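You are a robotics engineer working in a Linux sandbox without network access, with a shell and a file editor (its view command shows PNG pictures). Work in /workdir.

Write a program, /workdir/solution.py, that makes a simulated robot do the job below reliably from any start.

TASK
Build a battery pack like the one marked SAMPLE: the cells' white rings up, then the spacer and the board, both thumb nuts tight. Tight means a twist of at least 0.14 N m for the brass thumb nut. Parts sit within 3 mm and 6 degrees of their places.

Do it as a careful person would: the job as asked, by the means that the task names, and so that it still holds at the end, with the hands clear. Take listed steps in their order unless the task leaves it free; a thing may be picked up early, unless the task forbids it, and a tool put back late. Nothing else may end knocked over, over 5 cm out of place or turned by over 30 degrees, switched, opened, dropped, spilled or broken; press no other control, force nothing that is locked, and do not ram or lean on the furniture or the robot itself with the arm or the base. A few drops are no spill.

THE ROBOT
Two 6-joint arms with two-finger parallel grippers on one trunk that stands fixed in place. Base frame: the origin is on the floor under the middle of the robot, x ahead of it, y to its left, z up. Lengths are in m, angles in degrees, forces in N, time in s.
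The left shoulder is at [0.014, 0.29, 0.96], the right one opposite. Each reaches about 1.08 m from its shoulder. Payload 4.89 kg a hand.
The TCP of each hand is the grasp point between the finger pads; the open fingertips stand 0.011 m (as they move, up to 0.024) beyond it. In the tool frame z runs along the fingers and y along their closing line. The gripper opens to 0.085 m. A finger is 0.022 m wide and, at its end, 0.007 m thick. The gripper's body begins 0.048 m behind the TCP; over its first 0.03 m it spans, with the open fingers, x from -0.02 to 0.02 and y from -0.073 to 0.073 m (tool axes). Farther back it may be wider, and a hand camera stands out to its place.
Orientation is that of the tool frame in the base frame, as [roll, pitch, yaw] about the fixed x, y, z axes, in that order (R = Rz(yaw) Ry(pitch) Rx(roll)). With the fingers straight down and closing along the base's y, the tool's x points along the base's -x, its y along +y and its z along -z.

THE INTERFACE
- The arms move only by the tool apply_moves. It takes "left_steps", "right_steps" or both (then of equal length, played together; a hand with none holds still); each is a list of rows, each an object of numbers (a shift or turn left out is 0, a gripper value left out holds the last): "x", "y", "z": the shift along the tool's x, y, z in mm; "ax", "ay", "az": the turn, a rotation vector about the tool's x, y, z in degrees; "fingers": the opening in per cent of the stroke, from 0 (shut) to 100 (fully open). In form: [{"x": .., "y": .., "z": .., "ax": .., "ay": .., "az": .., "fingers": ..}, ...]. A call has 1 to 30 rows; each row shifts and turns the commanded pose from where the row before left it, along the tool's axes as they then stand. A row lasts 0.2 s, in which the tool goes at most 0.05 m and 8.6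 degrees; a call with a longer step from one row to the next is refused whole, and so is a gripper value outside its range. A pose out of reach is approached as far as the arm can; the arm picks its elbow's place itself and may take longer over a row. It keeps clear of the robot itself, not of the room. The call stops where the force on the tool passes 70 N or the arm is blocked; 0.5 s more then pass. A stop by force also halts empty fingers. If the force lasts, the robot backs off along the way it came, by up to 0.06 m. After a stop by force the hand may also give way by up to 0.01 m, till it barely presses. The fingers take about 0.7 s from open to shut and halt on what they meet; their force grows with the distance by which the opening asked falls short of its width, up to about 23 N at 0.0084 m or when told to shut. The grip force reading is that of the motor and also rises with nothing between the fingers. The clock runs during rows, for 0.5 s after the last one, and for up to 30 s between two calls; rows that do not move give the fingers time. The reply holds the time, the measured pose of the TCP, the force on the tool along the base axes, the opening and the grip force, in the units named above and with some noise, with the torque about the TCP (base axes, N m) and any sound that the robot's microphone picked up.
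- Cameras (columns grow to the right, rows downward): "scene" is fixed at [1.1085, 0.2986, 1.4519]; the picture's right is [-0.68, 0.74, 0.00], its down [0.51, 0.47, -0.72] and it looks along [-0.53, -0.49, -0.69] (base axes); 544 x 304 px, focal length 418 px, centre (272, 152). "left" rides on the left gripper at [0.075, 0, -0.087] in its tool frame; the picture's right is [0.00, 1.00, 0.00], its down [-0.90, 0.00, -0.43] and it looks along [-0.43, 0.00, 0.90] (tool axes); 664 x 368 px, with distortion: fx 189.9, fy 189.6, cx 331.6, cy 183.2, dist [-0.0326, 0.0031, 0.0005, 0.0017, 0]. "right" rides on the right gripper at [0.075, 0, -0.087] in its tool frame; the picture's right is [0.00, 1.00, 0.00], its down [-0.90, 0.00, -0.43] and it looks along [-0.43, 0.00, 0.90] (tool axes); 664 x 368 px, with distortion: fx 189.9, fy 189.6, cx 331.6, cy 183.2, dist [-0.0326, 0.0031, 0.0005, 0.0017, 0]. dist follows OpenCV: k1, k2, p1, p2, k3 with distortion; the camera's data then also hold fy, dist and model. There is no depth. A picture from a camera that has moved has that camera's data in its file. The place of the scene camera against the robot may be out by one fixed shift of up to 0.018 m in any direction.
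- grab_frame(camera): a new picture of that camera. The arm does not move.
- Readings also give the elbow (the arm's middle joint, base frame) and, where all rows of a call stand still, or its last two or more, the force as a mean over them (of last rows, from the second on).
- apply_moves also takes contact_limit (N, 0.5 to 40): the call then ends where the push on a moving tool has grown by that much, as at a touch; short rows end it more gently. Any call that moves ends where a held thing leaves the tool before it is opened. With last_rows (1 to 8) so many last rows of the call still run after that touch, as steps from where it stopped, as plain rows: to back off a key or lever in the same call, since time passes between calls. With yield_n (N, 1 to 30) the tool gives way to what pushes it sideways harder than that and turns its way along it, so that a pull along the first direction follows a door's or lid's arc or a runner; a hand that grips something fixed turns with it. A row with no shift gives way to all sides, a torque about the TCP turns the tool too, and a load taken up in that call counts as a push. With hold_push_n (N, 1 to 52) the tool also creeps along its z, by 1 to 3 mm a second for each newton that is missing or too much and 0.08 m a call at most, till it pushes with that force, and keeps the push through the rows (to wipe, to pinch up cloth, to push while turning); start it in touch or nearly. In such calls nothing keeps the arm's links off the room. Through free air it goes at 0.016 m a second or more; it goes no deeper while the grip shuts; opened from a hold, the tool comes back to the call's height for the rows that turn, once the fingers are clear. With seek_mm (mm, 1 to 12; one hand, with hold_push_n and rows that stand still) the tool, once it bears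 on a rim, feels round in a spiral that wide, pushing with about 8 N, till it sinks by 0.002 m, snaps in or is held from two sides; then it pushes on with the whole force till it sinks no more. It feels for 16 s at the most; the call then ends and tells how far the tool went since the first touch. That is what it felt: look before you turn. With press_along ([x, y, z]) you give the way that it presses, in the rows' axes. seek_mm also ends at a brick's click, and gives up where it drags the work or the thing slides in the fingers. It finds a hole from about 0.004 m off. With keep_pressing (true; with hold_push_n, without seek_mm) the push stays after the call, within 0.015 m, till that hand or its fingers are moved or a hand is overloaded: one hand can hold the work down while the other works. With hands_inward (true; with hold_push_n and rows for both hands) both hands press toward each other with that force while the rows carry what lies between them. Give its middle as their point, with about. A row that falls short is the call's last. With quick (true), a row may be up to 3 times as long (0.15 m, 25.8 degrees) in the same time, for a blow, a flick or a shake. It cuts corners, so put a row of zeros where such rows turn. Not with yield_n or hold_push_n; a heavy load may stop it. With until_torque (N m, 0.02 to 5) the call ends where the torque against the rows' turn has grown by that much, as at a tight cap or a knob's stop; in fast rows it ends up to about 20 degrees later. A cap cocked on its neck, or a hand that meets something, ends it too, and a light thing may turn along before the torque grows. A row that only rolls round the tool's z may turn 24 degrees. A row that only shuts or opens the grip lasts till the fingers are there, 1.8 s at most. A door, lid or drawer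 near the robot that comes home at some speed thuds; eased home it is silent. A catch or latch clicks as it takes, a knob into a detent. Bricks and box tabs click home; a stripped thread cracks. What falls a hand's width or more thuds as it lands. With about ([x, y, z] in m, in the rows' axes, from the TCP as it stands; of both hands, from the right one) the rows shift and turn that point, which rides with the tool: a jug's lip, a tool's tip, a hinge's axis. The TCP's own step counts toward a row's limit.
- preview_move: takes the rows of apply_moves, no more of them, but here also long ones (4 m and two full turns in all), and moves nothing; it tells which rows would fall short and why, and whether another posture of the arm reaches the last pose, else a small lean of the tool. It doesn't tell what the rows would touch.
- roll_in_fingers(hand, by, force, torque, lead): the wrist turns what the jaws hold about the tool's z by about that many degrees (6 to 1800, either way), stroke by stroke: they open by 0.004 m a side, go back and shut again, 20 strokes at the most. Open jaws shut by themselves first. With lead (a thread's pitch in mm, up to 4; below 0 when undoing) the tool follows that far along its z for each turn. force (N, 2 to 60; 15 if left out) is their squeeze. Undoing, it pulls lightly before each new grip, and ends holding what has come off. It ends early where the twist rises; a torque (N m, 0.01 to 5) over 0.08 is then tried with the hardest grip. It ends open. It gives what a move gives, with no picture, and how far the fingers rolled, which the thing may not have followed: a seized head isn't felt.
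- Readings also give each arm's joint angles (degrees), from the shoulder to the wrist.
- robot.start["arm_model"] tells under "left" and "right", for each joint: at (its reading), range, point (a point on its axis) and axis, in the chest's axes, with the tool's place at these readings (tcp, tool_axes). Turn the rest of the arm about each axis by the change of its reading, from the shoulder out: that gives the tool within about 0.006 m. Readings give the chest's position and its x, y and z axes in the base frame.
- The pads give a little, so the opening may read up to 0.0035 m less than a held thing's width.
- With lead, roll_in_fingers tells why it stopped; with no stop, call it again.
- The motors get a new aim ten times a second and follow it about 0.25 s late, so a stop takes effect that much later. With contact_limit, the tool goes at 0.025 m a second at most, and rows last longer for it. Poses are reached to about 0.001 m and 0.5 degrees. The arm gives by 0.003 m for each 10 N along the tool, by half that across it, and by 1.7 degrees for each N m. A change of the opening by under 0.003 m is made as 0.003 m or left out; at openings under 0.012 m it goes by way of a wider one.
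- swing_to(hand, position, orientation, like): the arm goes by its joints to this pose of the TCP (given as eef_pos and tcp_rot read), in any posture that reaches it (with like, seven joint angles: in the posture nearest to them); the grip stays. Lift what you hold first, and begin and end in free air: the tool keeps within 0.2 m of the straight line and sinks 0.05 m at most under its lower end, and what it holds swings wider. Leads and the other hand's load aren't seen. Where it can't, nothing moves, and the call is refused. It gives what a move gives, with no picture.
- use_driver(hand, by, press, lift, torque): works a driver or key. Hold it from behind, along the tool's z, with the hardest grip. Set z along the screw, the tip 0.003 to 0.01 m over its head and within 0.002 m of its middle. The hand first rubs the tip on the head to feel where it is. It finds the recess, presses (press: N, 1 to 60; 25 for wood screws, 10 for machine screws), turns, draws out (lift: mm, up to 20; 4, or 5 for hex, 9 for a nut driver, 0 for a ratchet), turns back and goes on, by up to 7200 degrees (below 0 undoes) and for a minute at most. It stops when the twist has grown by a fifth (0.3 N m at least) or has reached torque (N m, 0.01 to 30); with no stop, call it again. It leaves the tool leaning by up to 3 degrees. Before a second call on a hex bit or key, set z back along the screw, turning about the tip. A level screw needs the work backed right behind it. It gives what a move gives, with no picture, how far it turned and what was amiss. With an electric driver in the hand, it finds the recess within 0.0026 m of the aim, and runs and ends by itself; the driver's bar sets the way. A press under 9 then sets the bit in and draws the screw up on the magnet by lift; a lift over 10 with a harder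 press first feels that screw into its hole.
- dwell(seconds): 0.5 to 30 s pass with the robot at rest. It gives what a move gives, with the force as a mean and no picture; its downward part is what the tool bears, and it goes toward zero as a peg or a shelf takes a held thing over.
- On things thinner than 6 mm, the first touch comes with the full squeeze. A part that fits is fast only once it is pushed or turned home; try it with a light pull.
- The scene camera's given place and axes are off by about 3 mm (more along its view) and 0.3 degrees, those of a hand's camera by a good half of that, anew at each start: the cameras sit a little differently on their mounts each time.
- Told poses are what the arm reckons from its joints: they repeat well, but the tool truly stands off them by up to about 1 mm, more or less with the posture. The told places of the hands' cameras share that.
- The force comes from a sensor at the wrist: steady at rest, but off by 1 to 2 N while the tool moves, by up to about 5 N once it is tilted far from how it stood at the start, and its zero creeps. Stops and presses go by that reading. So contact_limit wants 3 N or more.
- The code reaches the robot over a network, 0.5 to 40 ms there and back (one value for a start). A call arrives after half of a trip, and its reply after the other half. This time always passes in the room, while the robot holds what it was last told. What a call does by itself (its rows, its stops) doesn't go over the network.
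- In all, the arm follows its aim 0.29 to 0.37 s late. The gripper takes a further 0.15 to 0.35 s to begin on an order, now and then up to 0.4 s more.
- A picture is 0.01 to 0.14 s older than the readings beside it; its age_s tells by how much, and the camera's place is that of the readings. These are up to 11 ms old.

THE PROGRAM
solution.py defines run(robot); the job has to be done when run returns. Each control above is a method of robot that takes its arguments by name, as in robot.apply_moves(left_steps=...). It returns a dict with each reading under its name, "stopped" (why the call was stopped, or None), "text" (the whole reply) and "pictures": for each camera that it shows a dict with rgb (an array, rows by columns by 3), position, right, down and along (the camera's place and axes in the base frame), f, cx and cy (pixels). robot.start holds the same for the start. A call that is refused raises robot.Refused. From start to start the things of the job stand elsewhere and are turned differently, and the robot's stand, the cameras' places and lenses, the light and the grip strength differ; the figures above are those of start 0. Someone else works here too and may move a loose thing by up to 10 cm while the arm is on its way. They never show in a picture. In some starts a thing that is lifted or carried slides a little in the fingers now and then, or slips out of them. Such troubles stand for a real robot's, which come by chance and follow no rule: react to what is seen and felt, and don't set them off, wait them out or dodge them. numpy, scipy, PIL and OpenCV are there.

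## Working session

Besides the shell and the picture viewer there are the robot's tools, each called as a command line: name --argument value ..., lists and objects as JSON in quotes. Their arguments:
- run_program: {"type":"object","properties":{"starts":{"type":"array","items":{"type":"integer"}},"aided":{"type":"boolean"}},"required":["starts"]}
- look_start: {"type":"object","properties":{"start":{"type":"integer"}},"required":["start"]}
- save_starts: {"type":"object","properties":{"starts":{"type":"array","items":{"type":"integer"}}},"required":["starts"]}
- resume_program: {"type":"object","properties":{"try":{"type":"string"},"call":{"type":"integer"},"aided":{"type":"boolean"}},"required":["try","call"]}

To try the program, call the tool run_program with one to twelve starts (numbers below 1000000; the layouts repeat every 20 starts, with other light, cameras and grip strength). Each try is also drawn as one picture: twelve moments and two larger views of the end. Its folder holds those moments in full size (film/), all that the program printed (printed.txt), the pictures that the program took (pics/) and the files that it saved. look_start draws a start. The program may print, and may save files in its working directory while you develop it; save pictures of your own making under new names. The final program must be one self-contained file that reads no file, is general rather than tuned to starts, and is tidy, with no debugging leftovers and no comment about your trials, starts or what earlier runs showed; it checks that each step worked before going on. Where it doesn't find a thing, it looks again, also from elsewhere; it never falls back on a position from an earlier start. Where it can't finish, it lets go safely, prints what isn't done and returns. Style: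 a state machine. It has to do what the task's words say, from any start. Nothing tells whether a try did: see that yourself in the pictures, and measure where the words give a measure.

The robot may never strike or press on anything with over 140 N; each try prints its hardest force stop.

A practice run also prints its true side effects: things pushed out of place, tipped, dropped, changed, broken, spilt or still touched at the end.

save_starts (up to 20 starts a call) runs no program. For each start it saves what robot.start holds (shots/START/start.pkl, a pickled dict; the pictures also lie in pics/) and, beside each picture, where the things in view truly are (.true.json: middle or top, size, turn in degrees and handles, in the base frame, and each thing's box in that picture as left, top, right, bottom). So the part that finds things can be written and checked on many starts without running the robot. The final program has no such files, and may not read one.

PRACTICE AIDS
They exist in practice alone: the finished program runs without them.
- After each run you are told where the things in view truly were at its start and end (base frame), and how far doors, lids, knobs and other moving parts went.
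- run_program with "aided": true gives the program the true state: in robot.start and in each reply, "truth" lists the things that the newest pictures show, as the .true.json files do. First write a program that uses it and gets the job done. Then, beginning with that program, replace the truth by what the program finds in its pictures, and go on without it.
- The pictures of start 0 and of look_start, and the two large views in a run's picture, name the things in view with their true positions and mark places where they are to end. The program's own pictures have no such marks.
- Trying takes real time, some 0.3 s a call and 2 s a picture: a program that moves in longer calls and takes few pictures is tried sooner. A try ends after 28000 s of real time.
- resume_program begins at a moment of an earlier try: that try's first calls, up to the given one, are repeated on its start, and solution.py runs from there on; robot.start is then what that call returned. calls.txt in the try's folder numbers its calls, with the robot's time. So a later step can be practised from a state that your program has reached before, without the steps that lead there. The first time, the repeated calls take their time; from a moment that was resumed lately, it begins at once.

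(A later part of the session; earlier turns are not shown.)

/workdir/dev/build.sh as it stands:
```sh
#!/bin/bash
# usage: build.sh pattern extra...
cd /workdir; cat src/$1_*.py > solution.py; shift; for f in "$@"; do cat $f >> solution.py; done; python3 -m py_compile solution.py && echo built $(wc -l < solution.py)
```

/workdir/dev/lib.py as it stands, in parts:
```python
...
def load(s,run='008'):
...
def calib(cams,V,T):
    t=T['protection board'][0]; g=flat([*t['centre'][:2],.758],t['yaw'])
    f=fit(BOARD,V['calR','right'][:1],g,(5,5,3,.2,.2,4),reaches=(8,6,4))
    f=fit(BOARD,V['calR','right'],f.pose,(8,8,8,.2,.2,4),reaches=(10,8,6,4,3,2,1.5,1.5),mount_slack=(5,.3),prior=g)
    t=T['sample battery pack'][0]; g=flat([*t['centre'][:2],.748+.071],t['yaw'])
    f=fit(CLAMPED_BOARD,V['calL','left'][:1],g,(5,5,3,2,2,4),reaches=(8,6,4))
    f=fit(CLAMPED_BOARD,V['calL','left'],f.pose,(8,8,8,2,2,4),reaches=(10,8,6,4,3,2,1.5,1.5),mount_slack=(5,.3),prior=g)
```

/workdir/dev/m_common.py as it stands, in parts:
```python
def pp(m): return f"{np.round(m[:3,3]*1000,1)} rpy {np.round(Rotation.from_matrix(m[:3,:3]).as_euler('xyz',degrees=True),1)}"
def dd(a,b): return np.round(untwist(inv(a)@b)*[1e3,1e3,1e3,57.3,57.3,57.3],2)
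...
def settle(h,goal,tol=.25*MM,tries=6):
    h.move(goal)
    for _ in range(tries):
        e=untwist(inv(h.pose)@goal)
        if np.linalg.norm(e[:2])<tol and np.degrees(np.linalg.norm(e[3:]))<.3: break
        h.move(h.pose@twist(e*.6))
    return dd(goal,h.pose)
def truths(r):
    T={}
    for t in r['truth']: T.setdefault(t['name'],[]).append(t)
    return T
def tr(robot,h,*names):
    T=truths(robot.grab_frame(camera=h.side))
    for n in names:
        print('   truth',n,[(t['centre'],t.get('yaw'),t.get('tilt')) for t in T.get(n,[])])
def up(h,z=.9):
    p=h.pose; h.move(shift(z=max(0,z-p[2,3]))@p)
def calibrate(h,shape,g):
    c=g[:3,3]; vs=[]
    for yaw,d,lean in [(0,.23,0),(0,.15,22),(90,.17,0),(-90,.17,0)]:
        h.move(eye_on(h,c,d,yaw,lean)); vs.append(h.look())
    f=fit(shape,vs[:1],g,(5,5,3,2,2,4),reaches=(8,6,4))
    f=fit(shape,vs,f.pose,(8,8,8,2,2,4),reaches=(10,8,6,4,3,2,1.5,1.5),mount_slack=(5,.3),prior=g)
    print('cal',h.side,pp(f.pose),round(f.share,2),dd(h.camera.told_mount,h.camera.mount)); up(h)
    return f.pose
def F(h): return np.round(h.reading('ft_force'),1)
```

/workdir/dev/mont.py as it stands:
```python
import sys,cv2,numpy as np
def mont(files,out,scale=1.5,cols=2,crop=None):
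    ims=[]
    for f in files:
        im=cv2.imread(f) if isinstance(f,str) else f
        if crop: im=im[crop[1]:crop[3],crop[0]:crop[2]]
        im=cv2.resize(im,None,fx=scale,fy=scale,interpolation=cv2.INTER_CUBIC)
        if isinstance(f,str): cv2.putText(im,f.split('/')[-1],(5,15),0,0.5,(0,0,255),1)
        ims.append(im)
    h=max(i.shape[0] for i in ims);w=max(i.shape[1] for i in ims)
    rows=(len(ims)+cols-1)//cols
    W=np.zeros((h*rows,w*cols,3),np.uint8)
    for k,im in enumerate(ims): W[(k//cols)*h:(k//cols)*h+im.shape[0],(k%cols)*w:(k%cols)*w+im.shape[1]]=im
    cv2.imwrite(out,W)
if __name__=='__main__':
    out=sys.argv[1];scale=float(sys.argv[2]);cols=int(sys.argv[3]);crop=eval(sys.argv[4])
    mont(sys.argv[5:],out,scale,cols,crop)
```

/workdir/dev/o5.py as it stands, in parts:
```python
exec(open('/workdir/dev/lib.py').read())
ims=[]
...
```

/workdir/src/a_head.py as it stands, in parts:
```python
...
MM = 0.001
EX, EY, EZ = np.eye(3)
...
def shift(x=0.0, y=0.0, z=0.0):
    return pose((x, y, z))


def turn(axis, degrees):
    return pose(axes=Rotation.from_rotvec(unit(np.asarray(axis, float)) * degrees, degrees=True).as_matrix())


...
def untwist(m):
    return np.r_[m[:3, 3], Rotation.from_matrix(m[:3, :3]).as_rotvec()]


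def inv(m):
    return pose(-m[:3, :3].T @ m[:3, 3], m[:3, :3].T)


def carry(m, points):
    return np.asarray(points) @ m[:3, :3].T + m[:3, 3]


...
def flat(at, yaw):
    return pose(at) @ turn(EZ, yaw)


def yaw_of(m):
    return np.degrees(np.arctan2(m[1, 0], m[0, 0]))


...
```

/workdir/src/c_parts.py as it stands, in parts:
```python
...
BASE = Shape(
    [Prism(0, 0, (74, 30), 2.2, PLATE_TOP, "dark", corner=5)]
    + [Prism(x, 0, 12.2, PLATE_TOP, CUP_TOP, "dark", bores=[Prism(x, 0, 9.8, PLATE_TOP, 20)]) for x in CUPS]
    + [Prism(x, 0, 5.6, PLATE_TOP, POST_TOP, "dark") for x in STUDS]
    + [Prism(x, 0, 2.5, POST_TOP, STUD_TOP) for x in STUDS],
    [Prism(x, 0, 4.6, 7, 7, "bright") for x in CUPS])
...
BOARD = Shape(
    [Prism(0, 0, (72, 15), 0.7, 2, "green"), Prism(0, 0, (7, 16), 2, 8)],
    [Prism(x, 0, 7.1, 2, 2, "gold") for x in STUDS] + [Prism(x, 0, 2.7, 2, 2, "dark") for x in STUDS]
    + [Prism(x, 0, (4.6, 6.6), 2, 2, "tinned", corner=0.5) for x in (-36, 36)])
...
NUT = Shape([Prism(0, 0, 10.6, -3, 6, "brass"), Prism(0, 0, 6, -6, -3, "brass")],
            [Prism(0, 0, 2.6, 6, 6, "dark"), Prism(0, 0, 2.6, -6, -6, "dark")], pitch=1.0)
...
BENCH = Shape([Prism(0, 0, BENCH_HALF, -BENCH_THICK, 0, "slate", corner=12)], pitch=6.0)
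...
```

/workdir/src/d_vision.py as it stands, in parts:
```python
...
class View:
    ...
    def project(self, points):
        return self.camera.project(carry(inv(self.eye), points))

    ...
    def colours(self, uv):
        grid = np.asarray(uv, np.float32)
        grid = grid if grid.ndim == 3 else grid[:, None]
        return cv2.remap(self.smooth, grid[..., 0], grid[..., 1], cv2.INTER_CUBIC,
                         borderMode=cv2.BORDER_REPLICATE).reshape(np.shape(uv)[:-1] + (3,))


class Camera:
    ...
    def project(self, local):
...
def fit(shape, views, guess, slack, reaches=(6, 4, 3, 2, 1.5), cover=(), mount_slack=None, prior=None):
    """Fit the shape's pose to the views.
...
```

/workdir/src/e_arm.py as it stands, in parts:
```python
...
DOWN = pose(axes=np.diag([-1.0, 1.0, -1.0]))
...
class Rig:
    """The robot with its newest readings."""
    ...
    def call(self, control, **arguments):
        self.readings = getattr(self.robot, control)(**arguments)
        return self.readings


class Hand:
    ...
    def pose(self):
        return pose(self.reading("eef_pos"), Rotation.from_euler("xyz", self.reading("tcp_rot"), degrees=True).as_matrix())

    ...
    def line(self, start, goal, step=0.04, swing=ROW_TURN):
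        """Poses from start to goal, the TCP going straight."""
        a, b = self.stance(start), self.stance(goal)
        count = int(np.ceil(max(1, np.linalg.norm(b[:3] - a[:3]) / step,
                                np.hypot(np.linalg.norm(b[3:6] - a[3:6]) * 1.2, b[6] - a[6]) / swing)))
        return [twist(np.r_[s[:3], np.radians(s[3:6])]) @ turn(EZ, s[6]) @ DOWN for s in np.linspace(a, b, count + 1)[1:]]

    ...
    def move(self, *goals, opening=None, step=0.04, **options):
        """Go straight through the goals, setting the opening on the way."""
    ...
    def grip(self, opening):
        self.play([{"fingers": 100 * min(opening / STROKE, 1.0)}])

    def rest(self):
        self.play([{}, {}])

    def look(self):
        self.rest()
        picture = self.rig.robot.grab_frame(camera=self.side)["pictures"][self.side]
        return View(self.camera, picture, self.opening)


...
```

View /workdir/v/a.png

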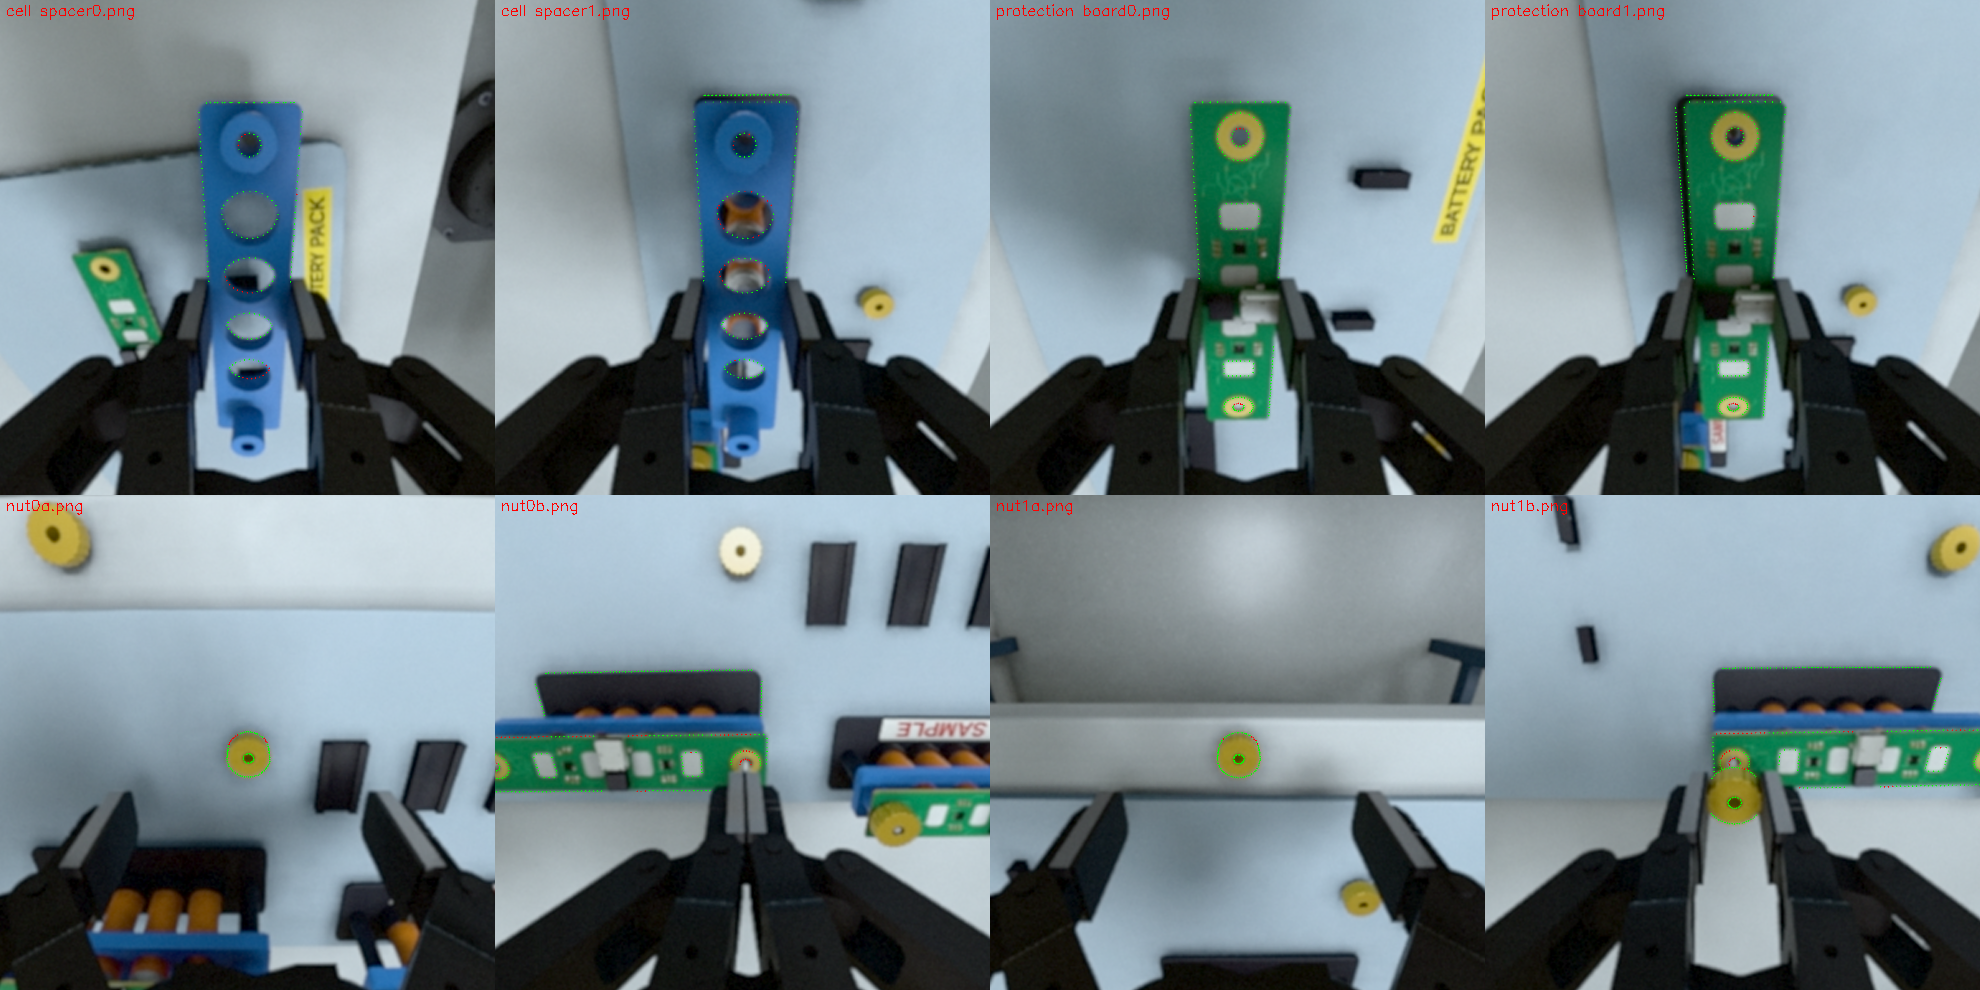

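```bash
cd /workdir; ls runs/010_start14 runs/010_start14/film; grep -n "" runs/010_start14/calls.txt | sed -n 262,300p | cut -c1-250; grep -n -B3 -A25 'roll the grip shut on nothing' runs/010_start14/printed.txt | head -40 | cut -c1-200
```

```text
runs/010_start14:
calls.txt
cell spacer0.png
cell spacer1.png
cell.png
film
film.png
ho0.png
ho1.png
ho2.png
ho3.png
inh0.png
inh1.png
inh2.png
inh3.png
ins0.png
ins1.png
ins2.png
ins3.png
nut0a.png
nut0b.png
nut1a.png
nut1b.png
pics
printed.txt
protection board0.png
protection board1.png
solution.py

runs/010_start14/film:
00_0s.png
01_23s.png
02_46s.png
03_70s.png
04_93s.png
05_118s.png
06_157s.png
07_196s.png
08_247s.png
09_305s.png
10_407s.png
11_608s.png
262:262 337.2 s grab_frame
263:263 338.5 s apply_moves
264:264 339.5 s apply_moves
265:265 339.5 s grab_frame
266:266 342.6 s apply_moves
267:267 343.6 s apply_moves
268:268 343.6 s grab_frame
269:269 345.1 s apply_moves
270:270 346.1 s apply_moves
271:271 347.6 s apply_moves
272:272 349.0 s apply_moves
273:273 349.8 s apply_moves
274:274 350.5 s apply_moves
275:275 351.7 s apply_moves
276:276 352.7 s apply_moves
277:277 352.7 s grab_frame
278:278 353.9 s apply_moves
279:279 356.5 s apply_moves
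280:280 386.7 s roll_in_fingers
281:281 386.8 s grab_frame
282:282 387.4 s roll_in_fingers
283:283 387.5 s grab_frame
284:284 389.6 s roll_in_fingers
285:285 389.6 s grab_frame
286:286 391.7 s roll_in_fingers
287:287 391.8 s grab_frame
288:288 392.8 s apply_moves
289:289 394.6 s apply_moves
290:290 395.6 s apply_moves
291:291 395.6 s grab_frame
292:292 398.8 s apply_moves
293:293 399.8 s apply_moves
294:294 399.8 s grab_frame
295:295 401.5 s apply_moves
296:296 402.5 s apply_moves
297:297 403.9 s apply_moves
298:298 405.3 s apply_moves
299:299 406.1 s apply_moves
300:300 407.4 s apply_moves
115- base [-0.64  0.54 -0.08  0.    0.01  0.26] 1.0 90
116- settle [-0.02  0.04 -0.54 -0.01 -0.07  0.  ] [0.2 0.3 0.6]
117- down stop [-0.51 -0.26 -7.14 -0.01 -0.07  0.  ] [0.9 1.3 1.2]
118: roll the grip shut on nothing [ -0.51  -0.06  -7.14   0.38   0.22 -50.  ] [0.1 0.3 0.5] time_s: 386.7
119-left_eef_pos: [0.6225, 0.3112, 0.9506]
120-left_tcp_rot: [-179.8, -0.1, -180.0]
121-left_ft_force: [-0.1, -0.4, 0.5]
122-left_mean force: [-0.07, -0.43, 0.51]
123-left_wrist_torque: [0.05, 0.02, 0.03]
124-left_grip_width: 0.04
125-left_grip_force: 0.0
126-left_joint angles: [-2.6, 14.8, 0.0, 102.3, 116.9, 89.9, -2.6]
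127-left_elbow: [0.1693, 0.418, 1.371]
128-right_eef_pos: [0.7475, 0.045, 0.8566]
129-right_tcp_rot: [-179.8, -0.4, -130.0]
130-right_ft_force: [0.1, 0.3, 0.5]
131-right_mean force: [-0.11, 0.38, 2.21]
132-right_wrist_torque: [-0.03, 0.0, -0.02]
133-right_grip_width: 0.0
134-right_grip_force: 22.8
135-right_joint angles: [24.9, 54.1, 0.0, 52.2, 106.0, 90.3, -25.1]
136-right_elbow: [0.369, -0.2691, 1.2088]
137-chest position: [-0.0001, 0.0001, 0.96]
138-chest axes: [[1.0, 0.0, 0.0], [0.0, 1.0, 0.0], [0.0, 0.0, 1.0]]
139-fingers rolled: 310.0
140-strokes: 3
141-stopped: the grip shut on nothing ['stopped', 'text', 'time_s', 'left_eef_pos', 'left_tcp_rot', 'left_ft_force', 'left_mean force', 'left_wrist_torque', 'left_grip_width', 'left_grip_force', 'left
142-   truth brass thumb nut [([0.652, 0.043, 0.754], -108.0, 0), ([0.554, -0.034, 0.746], 135.0, 0)]
143-   truth pack base [([0.748, -0.017, 0.79], -89.0, 0)]
144: roll the grip shut on nothing [ -0.51  -0.06  -7.14   0.38   0.22 -50.  ] [-0.1  0.6  0.6]  -0.03, -0.01]
145-right_grip_width: 0.0
146-right_grip_force: 22.6
147-right_joint angles: [24.9, 54.1, 0.0, 52.2, 106.0, 90.3, -25.1]
148-right_elbow: [0.369, -0.2691, 1.2088]
149-chest position: [-0.0001, 0.0001, 0.96]
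150-chest axes: [[1.0, 0.0, 0.0], [0.0, 1.0, 0.0], [0.0, 0.0, 1.0]]
151-fingers rolled: 0.0
152-strokes: 0
153-stopped: the grip shut on nothing ['stopped', 'text', 'time_s', 'left_eef_pos', 'left_tcp_rot', 'left_ft_force', 'left_wrist_torque', 'left_grip_width', 'left_grip_force', 'left_joint angles', 'le
154-   truth brass thumb nut [([0.652, 0.043, 0.754], -108.0, 0), ([0.554, -0.034, 0.746], 135.0, 0)]
```

```bash
cd /workdir; cat > dev/m_res.py <<'E'
def run(robot):
    r=robot.start; print(list(r)); print(r['right_eef_pos'],r['right_grip_width'],r['right_grip_force'])
    for k in range(8):
        r=robot.apply_moves(right_steps=[{'z':-2 if k<4 else -20}]); print(r['stopped'],r['right_eef_pos'],r['right_grip_width'],r['right_ft_force'])
        g=robot.grab_frame(camera='right'); print([(t['centre'],t['tilt']) for t in g['truth'] if 'nut' in t['name']])
    import os; print(os.getcwd(), os.path.exists('/workdir/shots/14/start.pkl'))
E
dev/build.sh '[a-e]' dev/m_common.py dev/m_res.py
```

```text
built 674
```

resume_program --try "010_start14" --call 272 --aided true

```text
start 14: the program ran to its end; ended at 356 s after 16 calls; force stops 0; side effects: none; picture: runs/011_start14/film.png
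truly, at the start (base frame, m): pack base middle [0.748, -0.018, 0.79], turned -90.0 degrees; pack cell middle [0.668, 0.243, 0.761], turned 90.0 degrees; pack cell middle [0.668, 0.193, 0.761], turned 90.0 degrees; pack cell middle [0.668, 0.143, 0.761], turned 90.0 degrees; pack cell middle [0.668, 0.093, 0.761], turned 90.0 degrees; cell spacer middle [0.628, -0.272, 0.767], turned -97.0 degrees; protection board middle [0.703, -0.208, 0.762], turned -90.0 degrees; brass thumb nut middle [0.651, 0.044, 0.754], turned -109.0 degrees; brass thumb nut middle [0.554, -0.034, 0.746], turned 135.0 degrees; sample battery pack middle [0.778, 0.182, 0.79], turned -90.0 degrees; pack work board middle [0.703, -0.018, 0.749], turned -90.0 degrees
truly, at the end (base frame, m): pack base middle [0.747, -0.017, 0.79], turned -90.0 degrees; pack cell middle [0.748, -0.053, 0.786], turned -98.0 degrees; pack cell middle [0.747, -0.029, 0.786], turned -97.0 degrees; pack cell middle [0.747, -0.005, 0.786], turned -98.0 degrees; pack cell middle [0.747, 0.018, 0.786], turned -99.0 degrees; cell spacer middle [0.747, -0.017, 0.807], turned -90.0 degrees; protection board middle [0.747, -0.017, 0.823], turned -89.0 degrees; brass thumb nut middle [0.652, 0.044, 0.754], turned -108.0 degrees; brass thumb nut middle [0.554, -0.034, 0.746], turned 135.0 degrees; pack work board middle [0.703, -0.018, 0.749], turned -90.0 degrees; sample battery pack middle [0.778, 0.182, 0.79], turned -90.0 degrees
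['stopped', 'text', 'time_s', 'left_eef_pos', 'left_tcp_rot', 'left_ft_force', 'left_mean force', 'left_wrist_torque', 'left_grip_width', 'left_grip_force', 'left_joint angles', 'left_elbow', 'right_eef_pos', 'right_tcp_rot', 'right_ft_force', 'right_mean force', 'right_wrist_torque', 'right_grip_width', 'right_grip_force', 'right_joint angles', 'right_elbow', "right joints allow a turn about the tool's z of", 'chest position', 'chest axes', 'truth', 'pictures', 'arm_model']
[0.6507, 0.0436, 0.7778] 0.0208 28.2
None [0.6519, 0.0437, 0.7793] 0.0208 [0.8, 0.0, -0.7]
[([0.652, 0.044, 0.756], 0), ([0.554, -0.034, 0.746], 0)]
None [0.6516, 0.0438, 0.7819] 0.0208 [0.1, 0.6, -0.6]
[([0.652, 0.044, 0.758], 0), ([0.554, -0.034, 0.746], 0)]
None [0.6518, 0.0438, 0.7826] 0.0208 [0.3, 1.1, -1.0]
[([0.652, 0.044, 0.759], 0), ([0.554, -0.034, 0.746], 0)]
None [0.6517, 0.0439, 0.7849] 0.0208 [0.1, 0.9, -0.1]
[([0.652, 0.044, 0.761], 0), ([0.554, -0.034, 0.746], 0)]
None [0.6516, 0.0437, 0.8051] 0.0165 [0.2, 0.2, 0.5]
[([0.652, 0.044, 0.754], 0), ([0.554, -0.034, 0.746], 0)]
stopped in row 1 (right hand): the held thing left the tool; the commanded pose is now the measured one [0.6515, 0.0438, 0.8075] 0.0 [0.2, -0.5, 0.3]
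[([0.652, 0.044, 0.754], 0), ([0.554, -0.034, 0.746], 0)]
None [0.6512, 0.0436, 0.8277] 0.0 [0.3, 0.2, -0.3]
[([0.652, 0.044, 0.754], 0), ([0.554, -0.034, 0.746], 0)]
None [0.6516, 0.0438, 0.8477] 0.0 [0.9, 1.0, -0.6]
[([0.652, 0.044, 0.754], 0), ([0.554, -0.034, 0.746], 0)]
/workdir/runs/011_start14 True
```

```bash
cd /workdir; cat > dev/o6.py <<'E'
exec(open('/workdir/dev/lib.py').read())
ims=[]
for s in (0,1,2,3,4,5,9,10,13,17):
    d,cams,V,T=load(s); calib(cams,V,T)
    t=T['pack work board'][0]; W=flat([*t['centre'][:2],.748],t['yaw']+90)
    vs=V['over','left']+V['over','right']
    f=fit(BENCH,vs,W@shift(.006,-.005,.005)@turn(EZ,1),(10,10,10,.1,.1,3),reaches=(8,6,4,3,2))
    print(s,np.round(untwist(inv(W)@f.pose)*[1e3,1e3,1e3,57,57,57],1),round(f.share,2))
    if s in (4,2,5):
        v=V['calR','right'][0]
        x,y=np.mgrid[-125:40:.5,-305:-100:.5]*MM
        col=v.colours(v.project(carry(W,np.stack([x,y,0*x+(.0 if s==2 else .01)],-1))))
        im=(np.clip(col/1.3,0,1)[...,::-1]**.7*255).astype(np.uint8).copy(); im=cv2.resize(im,None,fx=1.5,fy=1.5)
        for k in range(-120,41,20): cv2.line(im,(0,(k+125)*3),(700,(k+125)*3),(0,0,255),1); cv2.putText(im,str(k),(0,(k+125)*3),0,.4,(0,0,0))
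        for k in range(-300,-99,20): cv2.line(im,((k+305)*3,0),((k+305)*3,700),(0,0,255),1); cv2.putText(im,str(k),((k+305)*3,30),0,.4,(0,0,0))
        ims.append(im)
mont(ims,'v/a.png',1,3)
E
python3 dev/o6.py
```

```text
0 [-0.1  1.7 -0.4  0.   0.   0. ] 0.68
1 [-2.2 -0.2 -1.4  0.1 -0.   0.3] 0.63
2 [-1.2  2.4 -2.   0.1  0.  -0.2] 0.8
3 [-1.9  1.4 -1.9  0.1  0.   0.1] 0.68
4 [-1.1 -1.3 -1.   0.1  0.   0.1] 0.74
5 [-0.4  1.3 -1.8  0.1  0.  -0.1] 0.81
9 [-1.  -0.6 -1.2  0.1  0.   0.3] 0.79
10 [-1.4 -0.3 -4.8  0.1 -0.   0.1] 0.71
13 [ 0.   1.7 -2.   0.1 -0.  -0.4] 0.84
17 [-2.1  1.3  2.3  0.  -0.   0.3] 0.64
```

View /workdir/v/a.png

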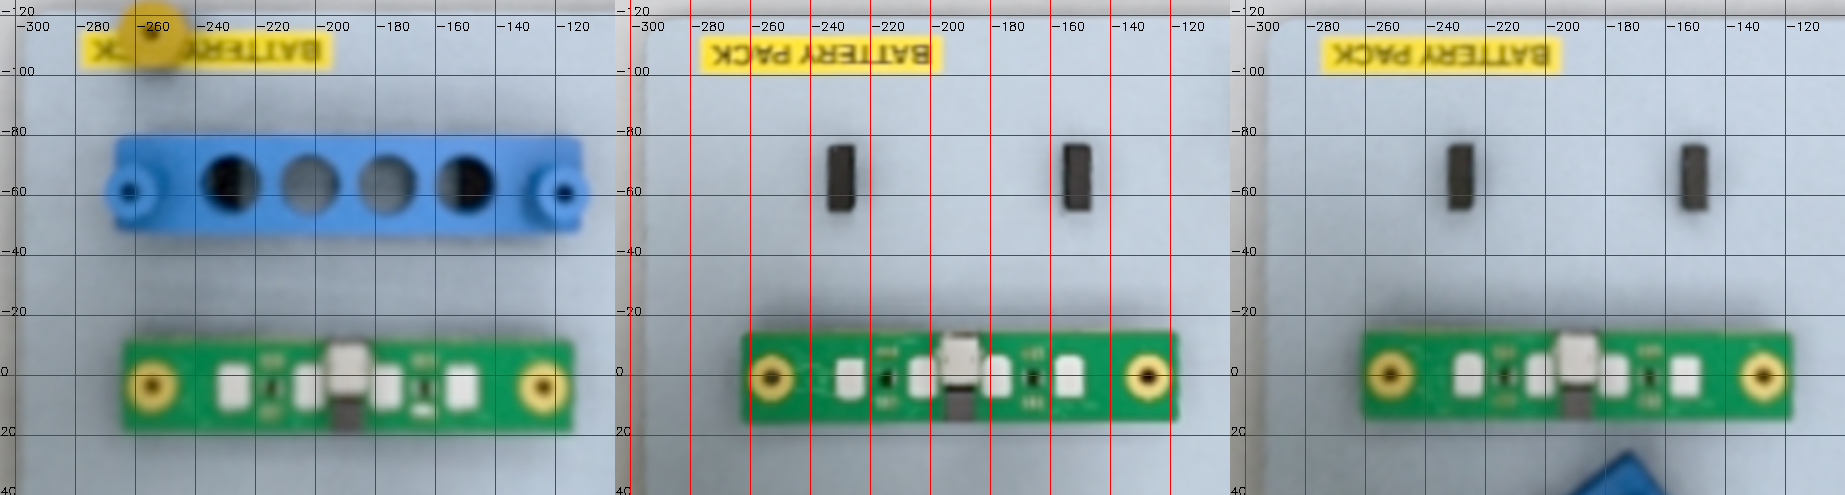

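```bash
cd /workdir; grep -n "" runs/010_start14/calls.txt | sed -n 300,316p | cut -c1-100; cat > dev/m_res.py <<'E'
def run(robot):
    rig=Rig(robot); R=rig.right; P=R.pose; print(pp(P),R.opening); tr(robot,R,'brass thumb nut','pack base')
    for dx,dy in [(0,0),(.7,0),(-.7,0),(0,.7),(0,-.7),(1.4,0),(-1.4,0),(0,1.4),(0,-1.4),(2.2,0),(0,-2.2)]:
        G=shift(dx*MM,dy*MM)@P
        e=settle(R,G); s=R.move(shift(z=-.014)@G,contact_limit=4,step=.001); a=dd(P,R.pose)[:3],F(R)
        r=rig.call('apply_moves',right_steps=[{}]*10,hold_push_n=4); b=dd(P,R.pose)[:3],F(R)
        c=None
        if b[0][2]<7:
            t=r['time_s']; r=rig.call('apply_moves',right_steps=[{}]*3,hold_push_n=5,seek_mm=3); c=dd(P,R.pose)[:3],F(R),r['stopped'],round(r['time_s']-t,1)
        print((dx,dy),'touch',*a,'push',*b,'seek',c,R.opening)
        R.move(shift(z=P[2,3]-R.pose[2,3])@R.pose,step=.003); R.move(P)
    tr(robot,R,'brass thumb nut','pack base')
E
dev/build.sh '[a-e]' dev/m_common.py dev/m_res.py
```

```text
300:300 407.4 s apply_moves
301:301 409.2 s apply_moves
302:302 410.2 s apply_moves
303:303 410.2 s grab_frame
304:304 411.4 s apply_moves
305:305 413.5 s apply_moves
306:306 476.0 s roll_in_fingers
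307:307 476.0 s grab_frame
308:308 537.8 s roll_in_fingers
309:309 537.8 s grab_frame
310:310 591.9 s roll_in_fingers
311:311 591.9 s grab_frame
312:312 603.8 s roll_in_fingers
313:313 603.9 s grab_frame
314:314 604.9 s apply_moves
315:315 607.7 s apply_moves
built 680
```

resume_program --try "010_start14" --call 304 --aided true

```text
start 14: the program crashed; ended at 404 s after 0 calls; force stops 0; side effects: none; picture: runs/012_start14/film.png
truly, at the start (base frame, m): pack base middle [0.748, -0.018, 0.79], turned -90.0 degrees; pack cell middle [0.668, 0.243, 0.761], turned 90.0 degrees; pack cell middle [0.668, 0.193, 0.761], turned 90.0 degrees; pack cell middle [0.668, 0.143, 0.761], turned 90.0 degrees; pack cell middle [0.668, 0.093, 0.761], turned 90.0 degrees; cell spacer middle [0.628, -0.272, 0.767], turned -97.0 degrees; protection board middle [0.703, -0.208, 0.762], turned -90.0 degrees; brass thumb nut middle [0.651, 0.044, 0.754], turned -109.0 degrees; brass thumb nut middle [0.554, -0.034, 0.746], turned 135.0 degrees; sample battery pack middle [0.778, 0.182, 0.79], turned -90.0 degrees; pack work board middle [0.703, -0.018, 0.749], turned -90.0 degrees
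truly, at the end (base frame, m): pack base middle [0.747, -0.017, 0.79], turned -90.0 degrees; pack cell middle [0.748, -0.053, 0.786], turned -98.0 degrees; pack cell middle [0.747, -0.029, 0.786], turned -97.0 degrees; pack cell middle [0.747, -0.005, 0.786], turned -98.0 degrees; pack cell middle [0.747, 0.018, 0.786], turned -99.0 degrees; cell spacer middle [0.747, -0.017, 0.807], turned -90.0 degrees; protection board middle [0.747, -0.017, 0.823], turned -89.0 degrees; brass thumb nut middle [0.747, 0.045, 0.831], turned 130.0 degrees; brass thumb nut middle [0.554, -0.034, 0.746], turned 135.0 degrees; pack work board middle [0.703, -0.018, 0.749], turned -90.0 degrees; sample battery pack middle [0.778, 0.182, 0.79], turned -90.0 degrees
Traceback (most recent call last):
  File "solution.py", line 670, in run
    rig=Rig(robot); R=rig.right; P=R.pose; print(pp(P),R.opening); tr(robot,R,'brass thumb nut','pack base')
  File "solution.py", line 532, in __init__
    self.left, self.right = Hand(self, "left"), Hand(self, "right")
                            ~~~~^^^^^^^^^^^^^^
  File "solution.py", line 550, in __init__
    self.camera = Camera(start["pictures"][side], self.pose)
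                         ~~~~~~~~~~~~~~~~~^^^^^^
KeyError: 'left'
```

```bash
cd /workdir; cat > dev/m_nut.py <<'E'
def run(robot):
    rig=Rig(robot); L,R=rig.left,rig.right
    T=truths(robot.start)
    wb=T['pack work board'][0]; W=flat([*wb['centre'][:2],.748],wb['yaw']+90); wy=yaw_of(W)
    L.move(flat([W[0,3]-.08,W[1,3]+.38,.95],0)@DOWN)
    t=T['protection board'][0]; calibrate(R,BOARD,flat([*t['centre'][:2],.758],t['yaw']))
    t=T['pack base'][0]; B=flat([*t['centre'][:2],.748],t['yaw']); vs=[]
    for yaw in (90,0):
        R.move(flat(B[:3,3]+[0,0,.14],yaw)@DOWN); vs.append(R.look())
    f=fit(BASE,vs,B,(10,10,8,.3,.3,8),reaches=(10,8,6,4,3,2,1.5)); B=f.pose; print('base',pp(B),f.share)
    c=np.array(T['brass thumb nut'][1]['centre'])
    for k in range(3):
        vs=[]
        for dx,yaw in ((0,90),(0,0)):
            R.move(flat(c+[0,0,.11 if yaw else .06],yaw)@DOWN,opening=.085); vs.append(R.look())
        f=fit(NUT,vs,pose(c),(4,4,3,3,3,.1),reaches=(6,4,3,2,1.5)); N=pose(f.pose[:3,3])
        G=flat(N[:3,3]+[0,0,.024-.002],0)@DOWN
        R.move(G@shift(z=-.02),opening=.034); R.rest(); R.move(G,contact_limit=5); R.grip(0)
        held=inv(R.pose)@N; held[1,3]=0
        s=R.move(shift(z=.1)@R.pose); R.rest(); print(s,R.opening)
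        if R.opening>.018: break
    up(R,.89)
    S=B@shift(.062,0,.079)
    R.move(shift(z=.02)@flat(S[:3,3],0)@inv(held)); v=R.look()
    f=fit(NUT,[v],v.tool@held,(1.5,.7,.7,2,3,.1),reaches=(3,2,1.5)); print(' in hand',dd(v.tool@held,f.pose),f.share,f.count)
    held=inv(v.tool)@pose(f.pose[:3,3])
    for dx,dy in [(0,0),(.6,0),(-.6,0),(0,.6),(0,-.6),(1.3,0),(-1.3,0),(0,1.3),(0,-1.3),(2.2,0),(0,-2.2)]:
        R.move(shift(z=.02)@flat(S[:3,3],0)@inv(held)); v=R.look()
        f=fit(NUT,[v],v.tool@held,(1.5,.7,.7,2,3,.1),reaches=(3,2,1.5)); h=dd(v.tool@held,f.pose)
        f2=fit(BASE,[v],B,(3,3,.1,.1,.1,3),reaches=(4,3,2,1.5),cover=[(NUT,f.pose)]); print('  nut',h,'base',dd(B,f2.pose)); B=f2.pose; S=B@shift(.062,0,.079)
        held=inv(v.tool)@pose(f.pose[:3,3])
        P=flat(S[:3,3],0)@inv(held); G=shift(dx*MM,dy*MM)@P
        e=settle(R,shift(z=.013)@G); s=R.move(G,contact_limit=4,step=.001); a=dd(P,R.pose)[:3],F(R)
        r=rig.call('apply_moves',right_steps=[{}]*10,hold_push_n=4); b=dd(P,R.pose)[:3],F(R)
        c=None
        if b[0][2]<-6:
            t=r['time_s']; r=rig.call('apply_moves',right_steps=[{}]*3,hold_push_n=5,seek_mm=3); c=dd(P,R.pose)[:3],F(R),r['stopped'],round(r['time_s']-t,1),r['text'][-200:] if dx==2.2 else ''
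        print((dx,dy),'touch',*a,'push',*b,'seek',c,R.opening)
        R.move(shift(z=.012)@R.pose,step=.003)
        if R.opening<.018: break
    tr(robot,R,'brass thumb nut','pack base')
E
dev/build.sh '[a-e]' dev/m_common.py dev/m_nut.py
```

```text
built 709
```

run_program --starts '[14]' --aided true

```text
start 14: the program ran to its end; ended at 196 s after 162 calls; force stops 0; side effects: pack nut is still touched; picture: runs/013_start14/film.png
truly, at the start (base frame, m): pack base middle [0.748, -0.018, 0.79], turned -90.0 degrees; pack cell middle [0.668, 0.243, 0.761], turned 90.0 degrees; pack cell middle [0.668, 0.193, 0.761], turned 90.0 degrees; pack cell middle [0.668, 0.143, 0.761], turned 90.0 degrees; pack cell middle [0.668, 0.093, 0.761], turned 90.0 degrees; cell spacer middle [0.628, -0.272, 0.767], turned -97.0 degrees; protection board middle [0.703, -0.208, 0.762], turned -90.0 degrees; brass thumb nut middle [0.651, 0.044, 0.754], turned -109.0 degrees; brass thumb nut middle [0.554, -0.034, 0.746], turned 135.0 degrees; sample battery pack middle [0.778, 0.182, 0.79], turned -90.0 degrees; pack work board middle [0.703, -0.018, 0.749], turned -90.0 degrees
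truly, at the end (base frame, m): pack base middle [0.766, -0.022, 0.801], turned -88.0 degrees; pack cell middle [0.668, 0.243, 0.761], turned 90.0 degrees; pack cell middle [0.668, 0.193, 0.761], turned 90.0 degrees; pack cell middle [0.668, 0.143, 0.761], turned 90.0 degrees; pack cell middle [0.668, 0.093, 0.761], turned 90.0 degrees; cell spacer middle [0.628, -0.272, 0.767], turned -97.0 degrees; protection board middle [0.703, -0.208, 0.762], turned -90.0 degrees; brass thumb nut middle [0.651, 0.044, 0.754], turned -109.0 degrees; brass thumb nut middle [0.768, -0.084, 0.843], turned 137.0 degrees; pack work board middle [0.703, -0.018, 0.749], turned -90.0 degrees; sample battery pack middle [0.778, 0.182, 0.79], turned -90.0 degrees
y [ -0.4   0.  -90.1] 1.0 [-1.71  0.03  4.16 -0.11  0.12  0.11]
base [748.1 -17.8 747.4] rpy [ -0.1   0.  -90. ] 0.9982456140350877
None 0.0215
 in hand [-0.04  0.01 -0.25 -0.14  0.59  0.  ] 0.9565217391304348 66
  nut [ 0.11  0.04 -0.17 -0.06  0.67  0.  ] base [-0.39  0.13  0.01 -0.    0.02  0.16]
(0, 0) touch [ 0.28 -0.17 -9.35] [ 0.9  0.3 -0.4] push [-0.23 -0.25 -5.05] [0.2 0.  3.6] seek None 0.0215
  nut [-0.02  0.05 -0.11 -0.    1.2  -0.  ] base [ 0.21  2.35  0.    0.   -0.    2.43]
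(0.6, 0) touch [-0.63 -0.04 -4.84] [0.5 0.  0.8] push [-0.63 -0.04 -4.84] [0.9 0.3 1. ] seek None 0.0215
  nut [ 0.1  -0.07 -0.12 -0.07  1.08  0.  ] base [ 0.23 -4.68 -0.   -0.    0.   -2.16]
(-0.6, 0) touch [ 0.67 -0.08 -4.92] [ 0.  -0.1  0.3] push [ 0.77 -0.08 -4.92] [0.1 0.3 3.1] seek None 0.0215
  nut [ 0.09  0.   -0.1  -0.01  0.95 -0.  ] base [-0.67  4.35  0.   -0.    0.   -0.02]
(0, 0.6) touch [-0.29  0.73 -4.92] [ 0.5 -0.3  0.9] push [-0.19  0.83 -4.92] [ 0.6 -0.4  3.3] seek None 0.0215
  nut [ 0.1   0.01 -0.1  -0.05  1.08  0.  ] base [-2.06  4.55  0.    0.   -0.    3.05]
(0, -0.6) touch [ 0.84 -0.82 -4.72] [0.6 0.  0.2] push [ 0.84 -0.82 -4.72] [0.7 0.3 1. ] seek None 0.0215
  nut [ 0.05  0.   -0.08 -0.08  0.97  0.  ] base [ 1.25  0.9   0.    0.   -0.    3.14]
(1.3, 0) touch [-1.32 -0.1  -4.66] [0.6 0.6 0.5] push [-1.32 -0.1  -4.66] [0.7 0.7 1.2] seek None 0.0215
  nut [ 0.05 -0.   -0.08 -0.1   0.78  0.  ] base [-0.28 -1.13 -0.   -0.    0.   -5.25]
(-1.3, 0) touch [ 0.99 -0.34 -4.56] [1.2 0.1 0.8] push [ 0.99 -0.24 -4.56] [ 1.2 -0.1  3.3] seek None 0.0215
  nut [ 0.06  0.01 -0.07 -0.    0.77 -0.  ] base [ 0.06  0.52 -0.   -0.    0.   -0.29]
(0, 1.3) touch [-0.04  1.35 -4.59] [0.4 0.5 1. ] push [ 0.06  1.35 -4.59] [0.8 0.6 1.1] seek None 0.0215
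  nut [ 0.06 -0.02 -0.07 -0.09  0.97  0.  ] base [ 0.49  4.13  0.   -0.    0.    0.02]
(0, -1.3) touch [ 0.06 -1.05 -4.44] [-0.6  0.2  1.6] push [ 0.26 -1.05 -4.34] [0.2 0.2 1.2] seek None 0.0215
  nut [ 0.07  0.03 -0.06 -0.06  0.83  0.  ] base [ 1.14  3.67  0.   -0.    0.    0.3 ]
(2.2, 0) touch [-2.3   0.29 -4.2 ] [0.  0.3 1.5] push [-2.3   0.29 -4.2 ] [0.5 0.3 3.3] seek None 0.0215
  nut [ 0.04 -0.02 -0.06 -0.15  0.92  0.  ] base [ 0.97  4.06  0.   -0.    0.    0.07]
(0, -2.2) touch [ 0.23 -2.44 -4.24] [1.3 0.8 1.7] push [ 0.13 -2.44 -4.14] [0.4 0.9 3.9] seek None 0.0215
   truth brass thumb nut [([0.651, 0.044, 0.754], -109.0, 0), ([0.768, -0.084, 0.843], 137.0, 0)]
   truth pack base [([0.766, -0.022, 0.801], -88.0, 0)]
```

```bash
cd /workdir; cut -c1-330 runs/013_start14/printed.txt | head -14
```

```text
cal right [ 703.  -208.1  758.5] rpy [ -0.4   0.  -90.1] 1.0 [-1.71  0.03  4.16 -0.11  0.12  0.11]
base [748.1 -17.8 747.4] rpy [ -0.1   0.  -90. ] 0.9982456140350877
None 0.0215
 in hand [-0.04  0.01 -0.25 -0.14  0.59  0.  ] 0.9565217391304348 66
  nut [ 0.11  0.04 -0.17 -0.06  0.67  0.  ] base [-0.39  0.13  0.01 -0.    0.02  0.16]
(0, 0) touch [ 0.28 -0.17 -9.35] [ 0.9  0.3 -0.4] push [-0.23 -0.25 -5.05] [0.2 0.  3.6] seek None 0.0215
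  nut [-0.02  0.05 -0.11 -0.    1.2  -0.  ] base [ 0.21  2.35  0.    0.   -0.    2.43]
(0.6, 0) touch [-0.63 -0.04 -4.84] [0.5 0.  0.8] push [-0.63 -0.04 -4.84] [0.9 0.3 1. ] seek None 0.0215
  nut [ 0.1  -0.07 -0.12 -0.07  1.08  0.  ] base [ 0.23 -4.68 -0.   -0.    0.   -2.16]
(-0.6, 0) touch [ 0.67 -0.08 -4.92] [ 0.  -0.1  0.3] push [ 0.77 -0.08 -4.92] [0.1 0.3 3.1] seek None 0.0215
  nut [ 0.09  0.   -0.1  -0.01  0.95 -0.  ] base [-0.67  4.35  0.   -0.    0.   -0.02]
(0, 0.6) touch [-0.29  0.73 -4.92] [ 0.5 -0.3  0.9] push [-0.19  0.83 -4.92] [ 0.6 -0.4  3.3] seek None 0.0215
  nut [ 0.1   0.01 -0.1  -0.05  1.08  0.  ] base [-2.06  4.55  0.    0.   -0.    3.05]
(0, -0.6) touch [ 0.84 -0.82 -4.72] [0.6 0.  0.2] push [ 0.84 -0.82 -4.72] [0.7 0.3 1. ] seek None 0.0215
```

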